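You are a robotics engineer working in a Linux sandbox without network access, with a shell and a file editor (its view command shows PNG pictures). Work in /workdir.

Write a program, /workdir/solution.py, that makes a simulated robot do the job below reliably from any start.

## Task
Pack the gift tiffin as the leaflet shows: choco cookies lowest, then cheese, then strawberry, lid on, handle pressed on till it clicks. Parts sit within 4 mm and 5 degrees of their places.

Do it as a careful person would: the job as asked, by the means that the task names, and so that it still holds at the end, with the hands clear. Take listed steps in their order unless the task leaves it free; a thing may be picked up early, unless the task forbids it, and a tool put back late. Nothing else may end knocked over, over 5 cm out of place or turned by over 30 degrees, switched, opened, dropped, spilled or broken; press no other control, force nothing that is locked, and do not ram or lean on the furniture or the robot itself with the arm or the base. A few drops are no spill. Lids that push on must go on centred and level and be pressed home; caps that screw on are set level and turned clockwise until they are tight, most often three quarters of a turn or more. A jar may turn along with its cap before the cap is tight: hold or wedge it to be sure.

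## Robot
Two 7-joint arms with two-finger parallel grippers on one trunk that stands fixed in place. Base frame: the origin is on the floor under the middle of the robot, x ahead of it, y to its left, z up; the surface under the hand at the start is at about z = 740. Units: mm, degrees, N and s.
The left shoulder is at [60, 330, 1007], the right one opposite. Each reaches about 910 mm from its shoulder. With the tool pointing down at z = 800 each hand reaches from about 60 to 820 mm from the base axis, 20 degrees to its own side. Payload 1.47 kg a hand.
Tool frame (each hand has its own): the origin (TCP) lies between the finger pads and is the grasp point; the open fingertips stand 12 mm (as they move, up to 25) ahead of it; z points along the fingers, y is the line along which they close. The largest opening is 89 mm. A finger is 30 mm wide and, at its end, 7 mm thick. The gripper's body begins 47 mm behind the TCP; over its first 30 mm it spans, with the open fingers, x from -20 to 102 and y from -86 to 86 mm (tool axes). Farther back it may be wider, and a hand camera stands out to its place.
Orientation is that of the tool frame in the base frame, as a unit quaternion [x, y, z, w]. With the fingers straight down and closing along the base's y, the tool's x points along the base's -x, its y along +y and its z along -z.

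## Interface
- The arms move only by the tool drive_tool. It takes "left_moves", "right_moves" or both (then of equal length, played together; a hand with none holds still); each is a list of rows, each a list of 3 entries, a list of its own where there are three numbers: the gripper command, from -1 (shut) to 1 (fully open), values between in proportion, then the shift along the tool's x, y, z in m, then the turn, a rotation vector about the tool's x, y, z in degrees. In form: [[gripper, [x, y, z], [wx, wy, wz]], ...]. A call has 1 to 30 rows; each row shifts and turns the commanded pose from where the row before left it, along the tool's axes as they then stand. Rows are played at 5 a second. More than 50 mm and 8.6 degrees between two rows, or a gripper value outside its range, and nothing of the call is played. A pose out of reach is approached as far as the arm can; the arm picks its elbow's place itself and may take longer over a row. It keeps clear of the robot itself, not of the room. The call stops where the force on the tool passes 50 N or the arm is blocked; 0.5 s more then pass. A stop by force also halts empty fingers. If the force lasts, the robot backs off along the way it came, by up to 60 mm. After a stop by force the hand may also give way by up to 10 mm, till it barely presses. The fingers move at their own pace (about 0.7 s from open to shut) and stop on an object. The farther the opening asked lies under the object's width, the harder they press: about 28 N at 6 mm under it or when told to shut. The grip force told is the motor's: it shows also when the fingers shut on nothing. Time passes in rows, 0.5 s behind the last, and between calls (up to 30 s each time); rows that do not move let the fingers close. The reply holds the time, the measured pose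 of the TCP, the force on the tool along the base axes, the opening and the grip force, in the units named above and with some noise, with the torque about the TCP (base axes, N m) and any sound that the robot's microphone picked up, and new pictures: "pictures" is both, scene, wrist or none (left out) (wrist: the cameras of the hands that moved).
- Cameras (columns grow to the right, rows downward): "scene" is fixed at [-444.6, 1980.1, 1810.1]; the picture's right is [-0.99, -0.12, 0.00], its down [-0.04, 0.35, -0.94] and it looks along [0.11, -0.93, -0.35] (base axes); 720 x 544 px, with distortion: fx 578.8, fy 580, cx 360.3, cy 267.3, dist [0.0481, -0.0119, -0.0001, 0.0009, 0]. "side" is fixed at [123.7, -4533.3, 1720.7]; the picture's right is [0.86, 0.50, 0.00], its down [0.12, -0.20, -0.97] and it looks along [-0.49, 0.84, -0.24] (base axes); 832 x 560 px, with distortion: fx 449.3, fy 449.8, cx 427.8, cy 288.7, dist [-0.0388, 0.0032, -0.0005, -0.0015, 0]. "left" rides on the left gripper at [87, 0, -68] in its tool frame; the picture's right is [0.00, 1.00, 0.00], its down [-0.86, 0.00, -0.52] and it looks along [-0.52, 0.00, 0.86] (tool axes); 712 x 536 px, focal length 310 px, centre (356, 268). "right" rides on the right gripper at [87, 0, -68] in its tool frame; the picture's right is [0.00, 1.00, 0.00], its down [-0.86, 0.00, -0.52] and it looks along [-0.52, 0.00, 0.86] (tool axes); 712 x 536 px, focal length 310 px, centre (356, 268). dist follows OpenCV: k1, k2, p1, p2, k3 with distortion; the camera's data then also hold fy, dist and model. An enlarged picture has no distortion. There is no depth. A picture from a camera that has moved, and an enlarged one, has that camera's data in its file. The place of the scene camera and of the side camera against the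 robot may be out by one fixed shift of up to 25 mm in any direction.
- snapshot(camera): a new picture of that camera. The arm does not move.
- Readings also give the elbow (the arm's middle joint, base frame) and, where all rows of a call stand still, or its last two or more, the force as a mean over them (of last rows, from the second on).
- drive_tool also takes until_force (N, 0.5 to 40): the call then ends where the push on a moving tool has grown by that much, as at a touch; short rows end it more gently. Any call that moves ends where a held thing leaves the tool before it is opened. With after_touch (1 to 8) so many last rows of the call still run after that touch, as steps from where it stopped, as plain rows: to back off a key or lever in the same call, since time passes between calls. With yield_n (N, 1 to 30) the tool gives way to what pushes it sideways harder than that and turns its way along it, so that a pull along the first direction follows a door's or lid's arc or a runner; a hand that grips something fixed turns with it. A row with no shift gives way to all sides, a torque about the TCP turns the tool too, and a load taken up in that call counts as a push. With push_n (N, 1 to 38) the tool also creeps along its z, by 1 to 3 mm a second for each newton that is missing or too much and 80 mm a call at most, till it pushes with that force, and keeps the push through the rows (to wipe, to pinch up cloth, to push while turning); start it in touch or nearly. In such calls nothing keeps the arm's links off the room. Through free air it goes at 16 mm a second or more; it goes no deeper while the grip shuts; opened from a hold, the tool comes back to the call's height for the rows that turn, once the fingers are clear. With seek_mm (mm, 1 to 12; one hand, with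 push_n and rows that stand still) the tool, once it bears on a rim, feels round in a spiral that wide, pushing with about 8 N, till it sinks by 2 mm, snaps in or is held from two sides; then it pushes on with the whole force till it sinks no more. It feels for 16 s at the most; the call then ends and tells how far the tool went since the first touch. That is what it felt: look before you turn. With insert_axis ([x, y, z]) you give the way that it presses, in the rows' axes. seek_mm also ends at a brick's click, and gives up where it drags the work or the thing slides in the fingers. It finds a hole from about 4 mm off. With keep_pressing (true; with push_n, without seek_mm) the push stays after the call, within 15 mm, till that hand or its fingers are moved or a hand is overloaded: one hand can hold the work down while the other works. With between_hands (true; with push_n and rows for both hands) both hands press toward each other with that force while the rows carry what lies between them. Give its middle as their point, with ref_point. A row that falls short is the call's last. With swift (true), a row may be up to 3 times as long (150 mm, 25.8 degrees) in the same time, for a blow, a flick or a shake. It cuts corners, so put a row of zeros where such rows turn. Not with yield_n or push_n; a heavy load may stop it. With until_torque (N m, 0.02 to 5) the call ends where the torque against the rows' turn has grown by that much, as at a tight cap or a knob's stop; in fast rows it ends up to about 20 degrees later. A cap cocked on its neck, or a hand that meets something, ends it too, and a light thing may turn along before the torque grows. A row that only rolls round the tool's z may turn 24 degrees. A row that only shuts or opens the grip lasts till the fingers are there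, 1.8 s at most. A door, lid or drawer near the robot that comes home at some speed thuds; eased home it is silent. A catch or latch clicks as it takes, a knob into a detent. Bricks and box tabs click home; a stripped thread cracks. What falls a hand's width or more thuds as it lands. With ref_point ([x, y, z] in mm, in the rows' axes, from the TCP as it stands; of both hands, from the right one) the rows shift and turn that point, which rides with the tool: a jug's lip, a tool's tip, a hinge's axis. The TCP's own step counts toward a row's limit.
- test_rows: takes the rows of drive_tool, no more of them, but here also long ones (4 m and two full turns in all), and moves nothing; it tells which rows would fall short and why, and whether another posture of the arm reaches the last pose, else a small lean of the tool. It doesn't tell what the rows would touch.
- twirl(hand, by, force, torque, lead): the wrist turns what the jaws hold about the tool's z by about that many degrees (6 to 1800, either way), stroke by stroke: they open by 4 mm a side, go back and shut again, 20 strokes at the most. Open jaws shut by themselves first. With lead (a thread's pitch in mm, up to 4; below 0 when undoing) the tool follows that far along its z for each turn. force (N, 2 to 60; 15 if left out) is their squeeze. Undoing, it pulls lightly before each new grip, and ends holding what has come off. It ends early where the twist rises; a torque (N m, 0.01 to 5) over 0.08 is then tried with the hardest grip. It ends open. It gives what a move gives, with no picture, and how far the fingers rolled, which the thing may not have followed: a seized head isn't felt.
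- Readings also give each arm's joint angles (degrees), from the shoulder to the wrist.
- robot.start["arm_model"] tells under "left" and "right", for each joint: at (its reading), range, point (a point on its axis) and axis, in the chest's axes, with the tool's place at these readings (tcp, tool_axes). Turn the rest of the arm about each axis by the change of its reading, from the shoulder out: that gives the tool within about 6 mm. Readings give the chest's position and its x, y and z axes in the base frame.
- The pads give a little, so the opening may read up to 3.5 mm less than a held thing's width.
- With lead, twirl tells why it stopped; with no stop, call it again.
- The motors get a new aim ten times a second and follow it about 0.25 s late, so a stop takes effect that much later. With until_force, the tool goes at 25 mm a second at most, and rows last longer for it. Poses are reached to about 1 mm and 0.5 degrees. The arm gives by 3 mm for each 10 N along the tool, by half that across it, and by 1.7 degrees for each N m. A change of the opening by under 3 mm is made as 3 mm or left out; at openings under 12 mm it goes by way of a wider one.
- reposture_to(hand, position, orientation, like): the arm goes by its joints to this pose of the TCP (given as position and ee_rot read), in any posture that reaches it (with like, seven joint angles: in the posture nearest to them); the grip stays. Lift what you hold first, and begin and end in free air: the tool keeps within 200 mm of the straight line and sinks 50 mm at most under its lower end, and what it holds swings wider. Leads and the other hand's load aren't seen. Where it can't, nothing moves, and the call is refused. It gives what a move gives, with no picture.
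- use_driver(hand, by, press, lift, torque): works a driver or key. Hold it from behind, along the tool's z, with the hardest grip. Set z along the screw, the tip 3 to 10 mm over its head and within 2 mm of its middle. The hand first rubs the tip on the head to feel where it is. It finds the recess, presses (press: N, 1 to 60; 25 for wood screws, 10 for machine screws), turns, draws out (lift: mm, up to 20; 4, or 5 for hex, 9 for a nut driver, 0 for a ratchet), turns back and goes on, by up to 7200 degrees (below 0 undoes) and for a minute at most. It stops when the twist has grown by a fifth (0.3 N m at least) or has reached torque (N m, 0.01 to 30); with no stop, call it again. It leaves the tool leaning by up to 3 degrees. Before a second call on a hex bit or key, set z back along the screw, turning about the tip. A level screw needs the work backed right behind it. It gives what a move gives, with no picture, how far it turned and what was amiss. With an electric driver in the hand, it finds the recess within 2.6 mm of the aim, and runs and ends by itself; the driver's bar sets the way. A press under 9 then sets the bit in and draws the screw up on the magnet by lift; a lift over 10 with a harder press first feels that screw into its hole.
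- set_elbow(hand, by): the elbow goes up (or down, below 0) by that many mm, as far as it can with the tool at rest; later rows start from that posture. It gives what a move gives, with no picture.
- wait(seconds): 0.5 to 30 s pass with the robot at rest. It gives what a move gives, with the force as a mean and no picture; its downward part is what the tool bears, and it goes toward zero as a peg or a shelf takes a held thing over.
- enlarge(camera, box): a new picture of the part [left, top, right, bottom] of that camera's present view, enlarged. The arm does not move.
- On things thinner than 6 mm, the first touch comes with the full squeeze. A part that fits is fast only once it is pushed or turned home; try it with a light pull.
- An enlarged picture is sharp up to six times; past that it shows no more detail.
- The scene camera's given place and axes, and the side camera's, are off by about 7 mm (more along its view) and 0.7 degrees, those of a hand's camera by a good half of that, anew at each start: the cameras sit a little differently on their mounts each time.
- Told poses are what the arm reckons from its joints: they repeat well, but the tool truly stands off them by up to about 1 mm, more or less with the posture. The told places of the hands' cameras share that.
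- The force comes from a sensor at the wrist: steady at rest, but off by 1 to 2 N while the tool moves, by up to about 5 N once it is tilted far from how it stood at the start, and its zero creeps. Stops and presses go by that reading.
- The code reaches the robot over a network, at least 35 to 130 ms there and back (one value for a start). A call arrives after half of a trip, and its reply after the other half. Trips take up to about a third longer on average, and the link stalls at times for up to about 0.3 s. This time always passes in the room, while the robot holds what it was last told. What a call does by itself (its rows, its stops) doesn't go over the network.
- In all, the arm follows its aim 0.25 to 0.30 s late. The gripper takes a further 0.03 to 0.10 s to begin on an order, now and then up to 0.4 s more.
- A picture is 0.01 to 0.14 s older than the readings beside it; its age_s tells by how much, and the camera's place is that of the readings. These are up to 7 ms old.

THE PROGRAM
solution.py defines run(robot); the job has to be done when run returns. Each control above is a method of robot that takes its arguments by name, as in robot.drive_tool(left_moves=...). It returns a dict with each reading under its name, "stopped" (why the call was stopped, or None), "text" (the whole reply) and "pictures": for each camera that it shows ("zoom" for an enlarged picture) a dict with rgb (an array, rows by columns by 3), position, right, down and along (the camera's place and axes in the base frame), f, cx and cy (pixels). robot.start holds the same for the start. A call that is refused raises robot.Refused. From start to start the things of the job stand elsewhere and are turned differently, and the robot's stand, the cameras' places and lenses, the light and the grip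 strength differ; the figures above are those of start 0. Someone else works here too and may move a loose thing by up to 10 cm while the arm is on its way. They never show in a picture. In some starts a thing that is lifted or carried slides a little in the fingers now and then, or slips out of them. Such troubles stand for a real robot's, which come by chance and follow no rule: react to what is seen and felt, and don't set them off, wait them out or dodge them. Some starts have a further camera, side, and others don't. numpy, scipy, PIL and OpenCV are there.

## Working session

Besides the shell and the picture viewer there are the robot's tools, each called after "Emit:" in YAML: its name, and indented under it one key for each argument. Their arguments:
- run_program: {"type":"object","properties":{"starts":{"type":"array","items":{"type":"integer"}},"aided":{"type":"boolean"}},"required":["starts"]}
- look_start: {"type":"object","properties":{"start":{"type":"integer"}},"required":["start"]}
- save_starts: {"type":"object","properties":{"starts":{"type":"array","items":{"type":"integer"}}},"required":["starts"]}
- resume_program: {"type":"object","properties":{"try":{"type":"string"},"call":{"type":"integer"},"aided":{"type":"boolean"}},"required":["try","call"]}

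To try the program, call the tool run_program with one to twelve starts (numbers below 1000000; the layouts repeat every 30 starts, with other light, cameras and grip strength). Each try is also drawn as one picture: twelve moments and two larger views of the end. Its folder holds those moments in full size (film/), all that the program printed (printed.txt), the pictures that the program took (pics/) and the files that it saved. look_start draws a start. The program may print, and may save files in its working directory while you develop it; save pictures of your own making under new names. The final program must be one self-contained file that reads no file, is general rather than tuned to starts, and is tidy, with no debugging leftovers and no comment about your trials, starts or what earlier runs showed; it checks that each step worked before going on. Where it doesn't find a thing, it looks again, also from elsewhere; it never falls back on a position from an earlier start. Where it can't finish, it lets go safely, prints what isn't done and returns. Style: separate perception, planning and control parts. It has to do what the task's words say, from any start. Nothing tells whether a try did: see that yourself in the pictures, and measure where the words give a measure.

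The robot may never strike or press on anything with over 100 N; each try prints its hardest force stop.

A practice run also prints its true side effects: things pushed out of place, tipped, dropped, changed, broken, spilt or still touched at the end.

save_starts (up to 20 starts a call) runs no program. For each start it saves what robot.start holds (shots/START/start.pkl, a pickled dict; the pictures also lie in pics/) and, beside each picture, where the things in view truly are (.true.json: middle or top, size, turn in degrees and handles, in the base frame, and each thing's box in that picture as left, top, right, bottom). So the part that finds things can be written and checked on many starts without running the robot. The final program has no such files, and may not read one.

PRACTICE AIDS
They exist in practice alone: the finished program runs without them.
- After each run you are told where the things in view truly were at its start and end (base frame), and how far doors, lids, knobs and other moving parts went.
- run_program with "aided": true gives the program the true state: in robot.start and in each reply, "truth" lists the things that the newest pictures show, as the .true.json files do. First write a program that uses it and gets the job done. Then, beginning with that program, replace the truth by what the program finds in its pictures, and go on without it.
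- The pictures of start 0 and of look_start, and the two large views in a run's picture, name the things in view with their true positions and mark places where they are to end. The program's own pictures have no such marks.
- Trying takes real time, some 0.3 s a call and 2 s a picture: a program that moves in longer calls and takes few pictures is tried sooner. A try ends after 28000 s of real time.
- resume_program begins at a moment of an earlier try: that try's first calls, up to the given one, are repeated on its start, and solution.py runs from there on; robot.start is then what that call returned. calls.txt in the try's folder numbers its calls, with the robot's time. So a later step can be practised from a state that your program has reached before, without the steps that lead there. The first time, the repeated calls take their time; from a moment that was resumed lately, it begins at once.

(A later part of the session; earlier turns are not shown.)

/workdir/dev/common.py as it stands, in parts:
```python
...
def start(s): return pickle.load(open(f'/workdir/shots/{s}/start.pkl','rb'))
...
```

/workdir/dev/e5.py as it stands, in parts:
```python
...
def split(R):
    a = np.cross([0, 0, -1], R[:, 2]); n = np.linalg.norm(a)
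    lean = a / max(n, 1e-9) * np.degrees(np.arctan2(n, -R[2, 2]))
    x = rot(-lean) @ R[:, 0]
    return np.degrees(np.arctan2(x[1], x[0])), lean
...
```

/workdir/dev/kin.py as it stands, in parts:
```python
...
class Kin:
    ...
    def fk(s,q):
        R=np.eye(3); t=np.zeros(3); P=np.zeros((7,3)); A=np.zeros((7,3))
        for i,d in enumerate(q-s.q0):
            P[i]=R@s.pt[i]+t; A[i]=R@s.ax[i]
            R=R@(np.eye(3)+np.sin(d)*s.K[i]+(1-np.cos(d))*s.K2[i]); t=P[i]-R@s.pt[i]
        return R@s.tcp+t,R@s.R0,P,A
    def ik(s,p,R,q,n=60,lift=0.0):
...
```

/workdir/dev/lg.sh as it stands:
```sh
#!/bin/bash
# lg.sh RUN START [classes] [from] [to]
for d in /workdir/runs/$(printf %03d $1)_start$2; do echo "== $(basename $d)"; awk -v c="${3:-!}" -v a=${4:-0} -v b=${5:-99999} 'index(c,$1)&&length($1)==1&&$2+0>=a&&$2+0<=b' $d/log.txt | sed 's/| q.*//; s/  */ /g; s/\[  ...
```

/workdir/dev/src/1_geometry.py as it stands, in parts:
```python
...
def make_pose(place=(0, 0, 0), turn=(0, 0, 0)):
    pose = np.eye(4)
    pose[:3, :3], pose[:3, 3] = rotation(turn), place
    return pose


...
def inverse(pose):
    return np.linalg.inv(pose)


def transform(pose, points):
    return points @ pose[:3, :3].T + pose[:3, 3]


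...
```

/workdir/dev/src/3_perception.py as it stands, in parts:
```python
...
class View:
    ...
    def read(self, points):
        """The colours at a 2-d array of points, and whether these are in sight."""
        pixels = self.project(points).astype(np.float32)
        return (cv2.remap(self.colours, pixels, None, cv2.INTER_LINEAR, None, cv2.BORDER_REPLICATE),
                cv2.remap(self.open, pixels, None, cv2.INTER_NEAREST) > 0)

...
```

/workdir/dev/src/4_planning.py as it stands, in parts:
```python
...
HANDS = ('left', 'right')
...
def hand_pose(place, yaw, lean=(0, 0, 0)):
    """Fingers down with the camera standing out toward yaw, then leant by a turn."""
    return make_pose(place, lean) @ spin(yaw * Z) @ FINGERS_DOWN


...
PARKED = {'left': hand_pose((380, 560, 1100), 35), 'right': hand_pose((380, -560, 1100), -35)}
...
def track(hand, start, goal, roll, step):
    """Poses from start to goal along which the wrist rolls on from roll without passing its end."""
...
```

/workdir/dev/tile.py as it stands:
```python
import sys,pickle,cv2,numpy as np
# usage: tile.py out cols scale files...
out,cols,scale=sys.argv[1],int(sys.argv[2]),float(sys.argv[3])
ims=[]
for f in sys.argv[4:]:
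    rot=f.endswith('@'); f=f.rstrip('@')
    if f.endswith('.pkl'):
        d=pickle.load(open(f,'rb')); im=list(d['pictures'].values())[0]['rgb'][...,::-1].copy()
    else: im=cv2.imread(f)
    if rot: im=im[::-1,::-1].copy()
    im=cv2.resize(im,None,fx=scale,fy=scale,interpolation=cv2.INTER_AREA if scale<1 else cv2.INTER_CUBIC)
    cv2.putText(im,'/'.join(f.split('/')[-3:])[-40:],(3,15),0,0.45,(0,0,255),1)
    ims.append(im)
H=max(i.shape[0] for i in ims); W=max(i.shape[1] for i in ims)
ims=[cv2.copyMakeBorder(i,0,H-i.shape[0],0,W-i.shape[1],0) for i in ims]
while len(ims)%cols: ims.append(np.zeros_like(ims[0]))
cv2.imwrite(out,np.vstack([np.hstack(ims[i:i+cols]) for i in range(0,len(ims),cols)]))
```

```bash
cd /workdir/dev; ./lg.sh 12 33 '!>+.' 44 60; ls ../runs/012_start32/o2[12]* ../runs/012_start34/o0[78]*; python tile.py a.png 2 1 ../runs/012_start32/o219_held.jpg ../runs/012_start34/o072_held.jpg ../runs/012_start35/o080_held.jpg ../runs/012_start33/o051_held.jpg
```

```text
== 012_start33
. 44 t107 drive l n18 [290. 16.1 769.3] e [0.6 -0.6 0.9] 0.3 F [0. -0.2 0.5] w 69.7 0.0 
. 45 t108 drive l n2 [290. 16. 769.5] e [0.6 -0.7 1.1] 0.1 F [0.3 -0.1 0.2] w 53.6 10.4 
. 46 t110 drive l n8 [289.4 16.2 839.] e [-0. -0.5 0.6] 0.1 F [0.1 -0.2 -0.2] w 53.6 10.6 
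+ 47 held choco 0.78 0.93 vis 0.38 hue 0.16 slid [1.5 1. -1.2] [-3.5 2.6 2.5] ERR [0.4 -2.6 2.5] yaw 0.0 tilt 4.4/0
> 47 seat
. 48 t115 drive l n16 [443.8 196.5 985.6] e [0.1 0.3 0.6] 0.4 F [0. -0.2 -0.2] w 53.6 10.4 
+ 49 fit follow enamel tin 0.95 0.82 vis 1.00 hue 0.08 moved [0.4 -1.6 0.] ERR [-0.8 0.3 -0.5] yaw -0.3 tilt 0.0/0
. 50 t117 drive l n9 [463. 146.5 943.5] e [-0. -0.7 0.1] 0.3 F [-0.2 -0.2 -0.2] w 53.6 10.9 
! 51 held choco 0.97 0.92 vis 0.40 hue 0.17 slid [-3.2 -0.8 3.5] [2.6 -2.8 -0.1] ERR [-0.5 0.4 -1.5] yaw 0.0 tilt 3.8/4
+ 51 fit line_up enamel tin 0.87 0.78 vis 1.00 hue 0.07 moved [0. 0.3 -0.] ERR [-0.8 0.6 -0.5] yaw -0.0 tilt 0.0/0
. 52 t119 drive l n3 [464.3 145.5 940.2] e [0.6 0.6 -0.3] 0.3 F [0.2 0. -0.2] w 53.6 10.9 
. 53 t125 drive l n30 [463.2 144.4 790.6] e [-0.5 -0.5 0.1] 0.3 F [-0.2 -0.1 -0.4] w 53.6 10.5 
. 54 t126 drive l n2 [463.4 144.3 790.6] e [-0.3 -0.6 0.1] 0.3 F [0.1 -0.1 -0.5] w 53.6 10.8 
+ 55 t130 drive l n17 [463.5 144.2 781.8] e [-0.2 -0.7 3.3] 0.3 F [-0.2 0.1 0.7] w 53.6 10.6 TOUCH 
. 56 t132 drive l n2 [463.5 144.2 782.1] e [0. 0. 0.3] 0.2 F [0. -0.6 1.] w 53.6 0.9 
. 57 t134 drive l n11 [463.6 144.1 821.5] e [0.7 -0.1 -0.4] 0.1 F [-0.1 0.1 -0.1] w 53.6 1.1 
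. 58 t137 drive l n11 [462.6 143.8 984.2] e [-0.3 -0.4 -0.8] 0.1 F [-0.1 -0.2 -0.5] w 53.6 0.4 
! 59 t139 drive l n6 [444.3 194.5 984.4] e [0. -0.2 -0.6] 0.3 F [0. -0.4 0.2] w 88.7 0.1 heard: crash 
+ 60 fit inspect choco 0.39 0.41 vis 1.00 hue 0.21 moved [-3.9 -0.4 -0.3] ERR [9260.2 -1351.1 60751.2] yaw 0.0 tilt 0.4/1
+ 60 fit follow enamel tin 0.97 0.82 vis 1.00 hue 0.09 moved [-1.6 0.4 -0.3] ERR [-0.5 0.7 -0.8] yaw -0.0 tilt 0.0/0
> 60 pick left tin False
../runs/012_start32/o215_held.jpg
../runs/012_start32/o217_follow.jpg
../runs/012_start32/o219_held.jpg
../runs/012_start32/o219_line_up.jpg
../runs/012_start32/o225_follow.jpg
../runs/012_start32/o227_held.jpg
../runs/012_start32/o227_line_up.jpg
../runs/012_start34/o070_follow.jpg
../runs/012_start34/o072_held.jpg
../runs/012_start34/o072_line_up.jpg
../runs/012_start34/o078_follow.jpg
../runs/012_start34/o080_held.jpg
../runs/012_start34/o080_line_up.jpg
../runs/012_start34/o086_follow.jpg
../runs/012_start34/o088_held.jpg
../runs/012_start34/o088_line_up.jpg
```

View /workdir/dev/a.png

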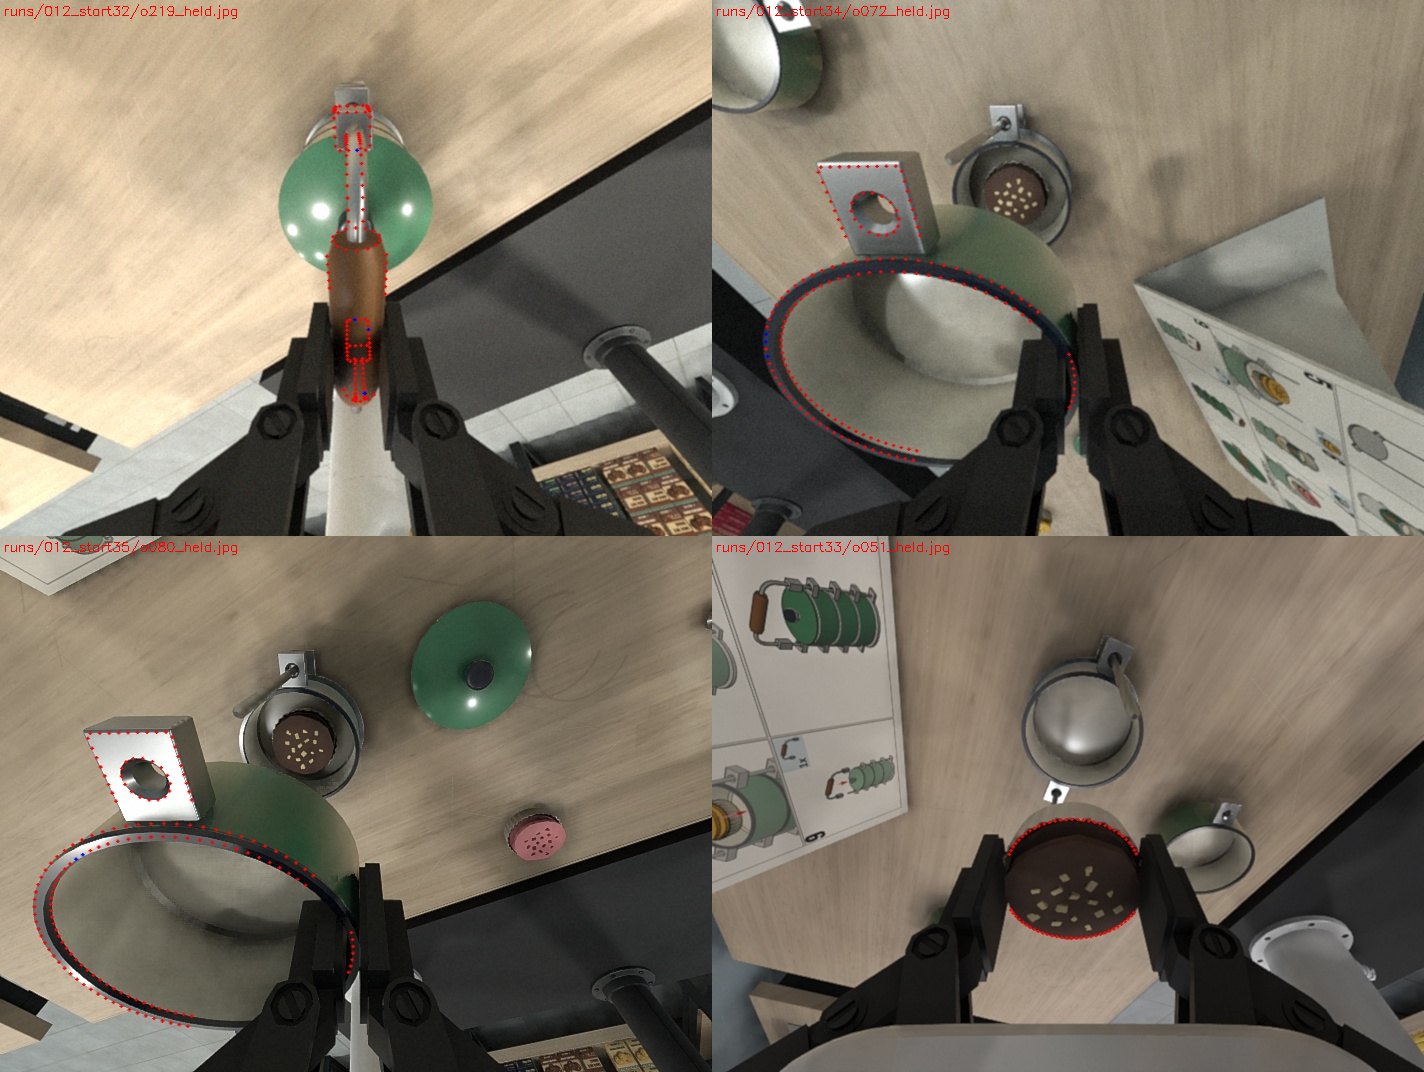

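```bash
cd /workdir/dev; cat > rl.py <<'E'
import pickle,glob,sys,numpy as np
def load(run,s):
    out=[]
    with open(f'/workdir/runs/{run:03d}_start{s}/rec.pkl','rb') as f:
        while True:
            try: out.append(pickle.load(f))
            except EOFError: return out
def starts(run): return sorted(int(d.split('start')[1]) for d in glob.glob(f'/workdir/runs/{run:03d}_start*'))
E
python - <<'E'
from rl import *
for s in starts(12):
    R=load(12,s); o=[]
    for i,(n,k,r) in enumerate(R):
        if 'left_moves' in k and 'left_moves' in R[i-1][1]:
            a=(k['left_moves'][0][0]+1)*44.5; b=(R[i-1][1]['left_moves'][0][0]+1)*44.5
            if abs(a-54.8)<.1 and abs(b-50)<.1:
                o.append(' '.join('%.1f/%.1f'%(R[j][2]['left_grip_width'],R[j][2]['left_gripper_force']) for j in (i-1,i,i+1)))
    print(s,' | '.join(o))
E
du -sh ../runs; df -h /workdir | tail -1; python tile.py a.png 2 1 ../runs/012_start32/o217_follow.jpg ../runs/012_start34/o070_follow.jpg
```

```text
30 53.4/6.9 53.4/8.1 55.8/0.1 | 53.4/8.2 55.8/0.0 55.8/0.1 | 52.6/6.9 55.0/0.1 55.0/0.1
31 53.6/7.4 55.5/0.1 55.5/0.0 | 53.3/7.2 55.2/0.1 55.2/0.0 | 52.7/5.7 54.9/0.1 54.9/0.0
32 53.5/7.9 55.2/0.1 55.2/0.0 | 53.3/8.0 55.2/0.1 55.2/0.0 | 52.8/8.1 54.7/0.1 54.7/0.0
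33 53.6/10.6 53.6/0.9 53.6/1.1 | 53.6/10.9 56.0/0.0 56.0/0.0 | 52.7/8.1 54.7/0.1 54.7/0.1
34 54.0/11.1 55.7/0.1 55.9/0.0
35 53.6/10.8 55.6/0.2 55.6/0.1 | 52.8/8.0 54.9/0.0 54.9/0.0 | 53.6/10.3 55.6/0.0 55.6/0.1
36 52.8/7.5 54.7/0.1 55.2/0.0 | 53.6/10.5 56.0/0.0 56.0/0.1 | 53.2/8.1 55.2/0.1 55.2/0.1
37 52.8/7.6 54.7/0.1 54.7/0.1 | 53.6/8.2 55.1/0.0 55.1/0.1 | 52.8/8.4 54.7/0.1 54.7/0.0
1.9G	../runs
/dev/vda        252G  3.6G   78G   5% /
```

View /workdir/dev/a.png

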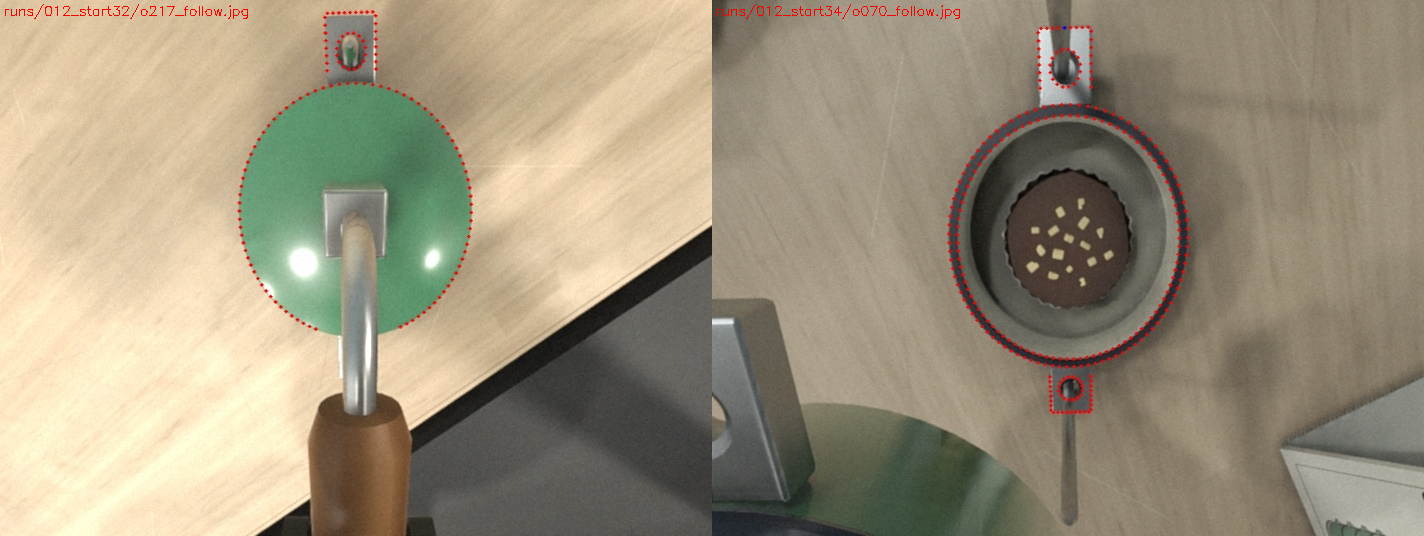

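```bash
cd /workdir/dev; cat kin.py; grep -h "hand_over" -A9 ../runs/012_start30/log.txt | sed 's/ e .*|//' | cut -c1-150; python - <<'E'
from common import *
m=start(0)['arm_model']
for h in m:
    print(h, m[h].keys() if hasattr(m[h],'keys') else m[h])
print([j['range'] for j in m['right']['joints']])
E
```

```text
import numpy as np
from scipy.spatial.transform import Rotation as Rot
def skew(a): return np.array([[0,-a[2],a[1]],[a[2],0,-a[0]],[-a[1],a[0],0.0]])
class Kin:
    def __init__(s, start, hand):
        m=start['arm_model'][hand]; C=np.array(start['chest axes']).T; o=np.array(start['chest position'])
        s.q0=np.radians(m['at']); s.lo,s.hi=np.radians(m['range']).T
        s.pt=np.array(m['point'])@C.T+o; a=np.array(m['axis'])@C.T; s.ax=a/np.linalg.norm(a,axis=1)[:,None]
        s.tcp=C@m['tcp']+o; s.R0=Rot.from_matrix(C@np.array(m['tool_axes']).T).as_matrix()
        s.K=[skew(a) for a in s.ax]; s.K2=[k@k for k in s.K]
    def fk(s,q):
        R=np.eye(3); t=np.zeros(3); P=np.zeros((7,3)); A=np.zeros((7,3))
        for i,d in enumerate(q-s.q0):
            P[i]=R@s.pt[i]+t; A[i]=R@s.ax[i]
            R=R@(np.eye(3)+np.sin(d)*s.K[i]+(1-np.cos(d))*s.K2[i]); t=P[i]-R@s.pt[i]
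        return R@s.tcp+t,R@s.R0,P,A
    def ik(s,p,R,q,n=60,lift=0.0):
        q=q.copy()
        for it in range(n):
            pp,RR,P,A=s.fk(q)
            e=np.r_[(p-pp)/300,Rot.from_matrix(R@RR.T).as_rotvec()]
            J=np.vstack([np.cross(A,pp-P).T/300,A.T])
            Jp=J.T@np.linalg.inv(J@J.T+1e-4*np.eye(6))
            dq=Jp@e
            if lift and it<n-10:
                g=np.zeros(7); g[:3]=np.cross(A[:3],P[3]-P[:3])[:,2]/300
                dq+=lift*(g-Jp@(J@g))
            elif np.abs(e).max()<1e-4: break
            q=np.clip(q+dq*min(1,0.3/max(1e-9,np.abs(dq).max())),s.lo,s.hi)
        return q,np.abs(e).max()
> 188 hand_over
. 189 t415 drive r n17 [ 350.8  -14.4 1054.7] q [ 86 -42 -45 145   5  36  38] el 1249
+ 190 t416 set_e r n0 [ 351.4  -13.6 1054.5] q [ 58 -30 -21 143  35  43  15] el 1285
. 191 t420 drive l n15 [ 389.7   58.  1099.5] q [-23 -31  33 129  61  80  -7] el 1280
+ 192 held carrying 0.94 0.85 vis 0.62 hue 0.05 slid [-0.2 -0.   0.3] [-0.3  0.3 -0.3] ERR [ 1.5  0.  -0.3] yaw -0.0 tilt 30.7/30
. 193 t422 drive l n3 [ 389.6   44.4 1086.4] q [-22 -31  35 130  62  77  -7] el 1281
. 193 t422 drive r n3 [ 351.1  -13.5 1054.5] q [ 58 -30 -21 143  35  42  15] el 1285
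. 194 t425 drive l n15 [ 389.7    9.6 1049.4] q [-20 -28  42 133  66  68  -7] el 1285
. 195 t427 drive l n2 [ 389.7    9.4 1049.7] q [-20 -27  41 133  66  68  -7] el 1286
. 196 t428 drive r n2 [ 350.6  -13.4 1054.3] q [ 58 -30 -21 143  36  43  15] el 1285
left dict_keys(['at', 'range', 'point', 'axis', 'slides', 'tcp', 'tool_axes'])
right dict_keys(['at', 'range', 'point', 'axis', 'slides', 'tcp', 'tool_axes'])Traceback (most recent call last):
  File "<stdin>", line 5, in <module>
KeyError: 'joints'
```

```bash
cd /workdir/dev; cat > lib.py <<'E'
import glob
exec(''.join(open(f).read() for f in sorted(glob.glob('/workdir/dev/src/[0-9]_*.py'))))
from common import *
from rl import *
from kin import Kin
E
python - <<'E'
from lib import *
S=start(0); K={h:Kin(S,h) for h in HANDS}
print(S['arm_model']['right']['range'])
def go(h,poses):
    k=K[h]; q=k.q0.copy(); p,R,_,_=k.fk(q); cur=np.eye(4); cur[:3,:3]=R; cur[:3,3]=p
    roll=np.degrees(q[6])*(1 if h=='left' else -1)
    for g in poses:
        tr,roll=track(h,cur,g,roll,30); worst=0
        for t in tr: q,e=k.ik(t[:3,3],t[:3,:3],q); worst=max(worst,e)
        cur=g
    q2,e2=k.ik(g[:3,3],g[:3,:3],q,lift=.3)
    return np.degrees(q).round(),round(worst,3),k.fk(q)[2][3].round(),np.degrees(q2).round()
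for lean in (30,40,50):
    print(lean,*go('right',[PARKED['right'],hand_pose((400,-500,1080),-90,lean*X)]))
for yaw in (0,-30,-60):
    print(yaw,*go('right',[PARKED['right'],hand_pose((400,-500,1080),yaw,50*X)]))
for yaw in (0,180,170,150):
  for lean in (30,45):
    print('ho',yaw,lean,*go('right',[PARKED['right'],hand_pose((380,-14,1054),yaw,lean*X)]))
E
```

```text
[[-175.0, 175.0], [-116.0, 118.0], [-175.0, 175.0], [-3.0, 181.0], [-175.0, 175.0], [-95.0, 178.0], [-175.0, 175.0]]
30 [  1.  -7. -40. 106.  19.  98.  52.] 0.0 [  66. -364. 1303.] [ -3.  -6. -36. 106.  20.  99.  51.]
40 [  1.   1. -46. 102.  28. 107.  46.] 0.0 [ 100. -367. 1300.] [  0.   1. -46. 102.  28. 107.  46.]
50 [ -2.   9. -51.  98.  37. 117.  40.] 0.0 [ 137. -373. 1291.] [-10.   8. -42.  98.  36. 116.  41.]
0 [  5.  11. -59.  98.  39. 118. -52.] 0.0 [ 145. -368. 1290.] [ -6.   8. -46.  98.  37. 116. -50.]
-30 [  3.  10. -57.  98.  38. 117. -21.] 0.0 [ 143. -369. 1290.] [ -7.   8. -45.  98.  37. 116. -20.]
-60 [  1.  10. -54.  98.  38. 117.   9.] 0.0 [ 140. -371. 1291.] [ -8.   8. -44.  98.  37. 116.  11.]
ho 0 30 [ 37. -19.  -2. 130.  29.  55.  21.] 0.0 [  24. -360. 1301.] [ 35. -19.  -1. 130.  30.  55.  20.]
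ho 0 45 [ 42. -23. -10. 137.  46.  49.   5.] 0.0 [  17. -381. 1297.] [ 34. -22.  -4. 137.  49.  51.   3.]
ho 180 30 [  87.  -29.  -45.  131.    2.   49. -139.] 0.0 [  91. -442. 1281.] [  55.  -21.  -18.  130.   22.   53. -154.]
ho 180 45 [  93.  -41.  -53.  141.    3.   36. -143.] 0.0 [ 110. -498. 1247.] [  50.  -24.  -17.  138.   43.   47. -173.]
ho 170 30 [  84.  -28.  -42.  131.    5.   50. -131.] 0.0 [  84. -435. 1284.] [  54.  -20.  -17.  130.   22.   53. -144.]
ho 170 45 [  90.  -39.  -51.  140.    7.   36. -137.] 0.0 [ 102. -490. 1254.] [  49.  -24.  -17.  138.   43.   47. -163.]
ho 150 30 [  77.  -25.  -37.  131.   10.   50. -115.] 0.0 [  71. -422. 1290.] [  52.  -20.  -16.  130.   23.   53. -125.]
ho 150 45 [  85.  -36.  -47.  140.   15.   37. -123.] 0.0 [  86. -474. 1266.] [  48.  -24.  -15.  138.   44.   47. -143.]
```

```bash
cd /workdir/dev; cat > tk.py <<'E'
from lib import *
S=start(0); K={h:Kin(S,h) for h in HANDS}
def go(h,poses):
    k=K[h]; q=k.q0.copy(); p,R,_,_=k.fk(q); cur=np.eye(4); cur[:3,:3]=R; cur[:3,3]=p
    roll=np.degrees(q[6])*(1 if h=='left' else -1)
    for g in poses:
        tr,roll=track(h,cur,g,roll,30); worst=0
        for t in tr: q,e=k.ik(t[:3,3],t[:3,:3],q); worst=max(worst,e)
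        cur=g
    q2,e2=k.ik(g[:3,3],g[:3,:3],q,lift=.3)
    return np.degrees(q).round(),round(worst,3),k.fk(q)[2][3].round(),np.degrees(q2).round()
E
python - <<'E'
from tk import *
P={'right':hand_pose((400,-500,1080),-90,45*X),'left':hand_pose((400,560,1100),90,-25*X)}
for G,yaw in (((450,-100,1010),-25),((430,-60,1010),-20)):
  H=make_pose(G,yaw*Z)
  for lean in (30,45,55):
    for f in (0,180): print('R',lean,f,*go('right',[P['right'],H@hand_pose((0,-14,14),f,lean*X)]))
  print('L',*go('left',[P['left'],H@hand_pose((0,14,14),0,-45*X)]))
print(go('left',[P['left']]))
E
```

```text
R 30 0 [ 37. -23. -14. 139.  21.  43.  36.] 0.0 [  12. -382. 1296.] [ 28. -23.  -5. 139.  26.  44.  32.]
R 30 180 [  70.  -32.  -43.  140.   -5.   40. -125.] 0.0 [  52. -458. 1275.] [  39.  -24.  -15.  139.   20.   43. -144.]
R 45 0 [ 42. -28. -19. 147.  41.  32.  16.] 0.0 [  -0. -407. 1288.] [ 25. -27.  -5. 146.  51.  37.   9.]
R 45 180 [  71.  -40.  -48.  150.    2.   24. -135.] 0.0 [  43. -496. 1253.] [  37.  -28.  -15.  147.   44.   33. -166.]
R 55 0 [ 47. -31. -26. 151.  59.  27.  -2.] 0.0 [   2. -426. 1282.] [ 24. -27.  -6. 149.  70.  37.  -8.]
R 55 180 [  74.  -46.  -53.  156.   10.   14. -146.] 0.0 [  48. -524. 1233.] [  56.  -34.  -33.  152.   51.   22. -175.]
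L [ 50.  15. -22. 100.  54.  73. -16.] 0.0 [ 152.  250. 1278.] [ 43.  14. -14. 100.  52.  71. -15.]
R 30 0 [ 40. -22. -11. 138.  23.  43.  35.] 0.0 [  18. -378. 1298.] [ 33. -22.  -4. 138.  26.  44.  32.]
R 30 180 [  75.  -31.  -43.  139.   -4.   40. -125.] 0.0 [  65. -451. 1279.] [  46.  -23.  -16.  138.   19.   42. -143.]
R 45 0 [ 45. -27. -17. 147.  43.  32.  15.] 0.0 [   8. -403. 1291.] [ 31. -26.  -5. 146.  51.  36.  10.]
R 45 180 [  76.  -39.  -48.  149.    3.   23. -136.] 0.0 [  61. -491. 1257.] [  44.  -27.  -16.  146.   44.   32. -165.]
R 55 0 [ 51. -29. -23. 150.  62.  27.  -3.] 0.0 [  12. -421. 1286.] [ 30. -26.  -6. 149.  71.  36.  -8.]
R 55 180 [  80.  -45.  -53.  155.   11.   13. -147.] 0.0 [  71. -519. 1237.] [  63.  -33.  -34.  151.   52.   21. -175.]
L [ 52.   4. -24. 113.  52.  67. -15.] 0.0 [ 119.  288. 1296.] [ 51.   4. -23. 113.  52.  67. -15.]
(array([  9.,   1., -55.,  94.,  19., 103.,  45.]), np.float64(0.0), array([ 103.,  367., 1299.]), array([  9.,   1., -55.,  94.,  19., 103.,  45.]))
```

```bash
cd /workdir/dev; grep -h "held enamel" ../runs/012_*/log.txt | awk '$6>0.84' | sed 's/.*slid//; s/ERR.*//' | tr -d '[]' | awk '{printf "%s %s %s | ", $2,$3,$4}' | cut -c1-900; echo; python - <<'E'
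from lib import *
# tin pose in the tool from the truth, over all held views
A=[]
for s in starts(12):
    R=load(12,s); last=None
    for n,k,r in R:
        if 'left_position' in r: last=r
        if n=='snapshot' and k['camera']=='left' and 2<last['left_grip_width']<9:
            T=make_pose(last['left_position'],Rotation.from_quat(last['left_ee_rot']).as_rotvec(degrees=True))
            c=min((transform(inverse(T),np.array(t['centre'])) for t in r['truth'] if 'enamel tin' in t['name']),key=np.linalg.norm); A.append(c)
A=np.array(A)
for m in (A[:,1]>0,A[:,1]<0): print(m.sum(),A[m].mean(0),A[m].std(0))
print([t for t in r['truth']][:1] if 'truth' in r else '')
E
```

```text
-1. -0.6 -0.3 | -0.1 0.2 -0. | 0.4 0.3 0.2 | 0.8 0.3 0.2 | 1.5 1.1 -0.5 | -1.2 -2. 0.8 | -0.4 -0.7 0.3 | -1. 0.6 -0.6 | 0.2 -0.1 0.4 | 0.5 -2.7 0.7 | 0.9 1.1 -0.3 | 1.1 -2.2 0.7 | 0.3 0.5 -0.2 | 0.2 -0.5 -0.3 | 1. -0.1 0.3 | -1. -0.4 -0.1 | -0. -0.1 -0.2 | -1.2 -0.6 -0. | -1. -0.2 -0.1 | -1. -0.5 -0.3 | 1.3 -2.4 0.1 | 0.5 -2.2 0.6 | -1.5 1.7 0.1 | 0.6 -0.8 -0.5 | -1. -0.7 -0.3 | -0. 0. -0. | 0.6 -0.8 -0.3 | 0.4 -2.9 0.7 | 

25 [ 0.33 43.5  20.19] [0.46 0.4  0.9 ]
28 [  0.37 -43.54  20.64] [0.47 0.37 0.71]
[{'name': 'tiffin carrier frame', 'centre': [450.0, 9.0, 820.0], 'size': [134.0, 100.0, 161.0], 'yaw': 91.0, 'tilt': 0, 'foot_top_z': [740.0, 901.0]}]
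```

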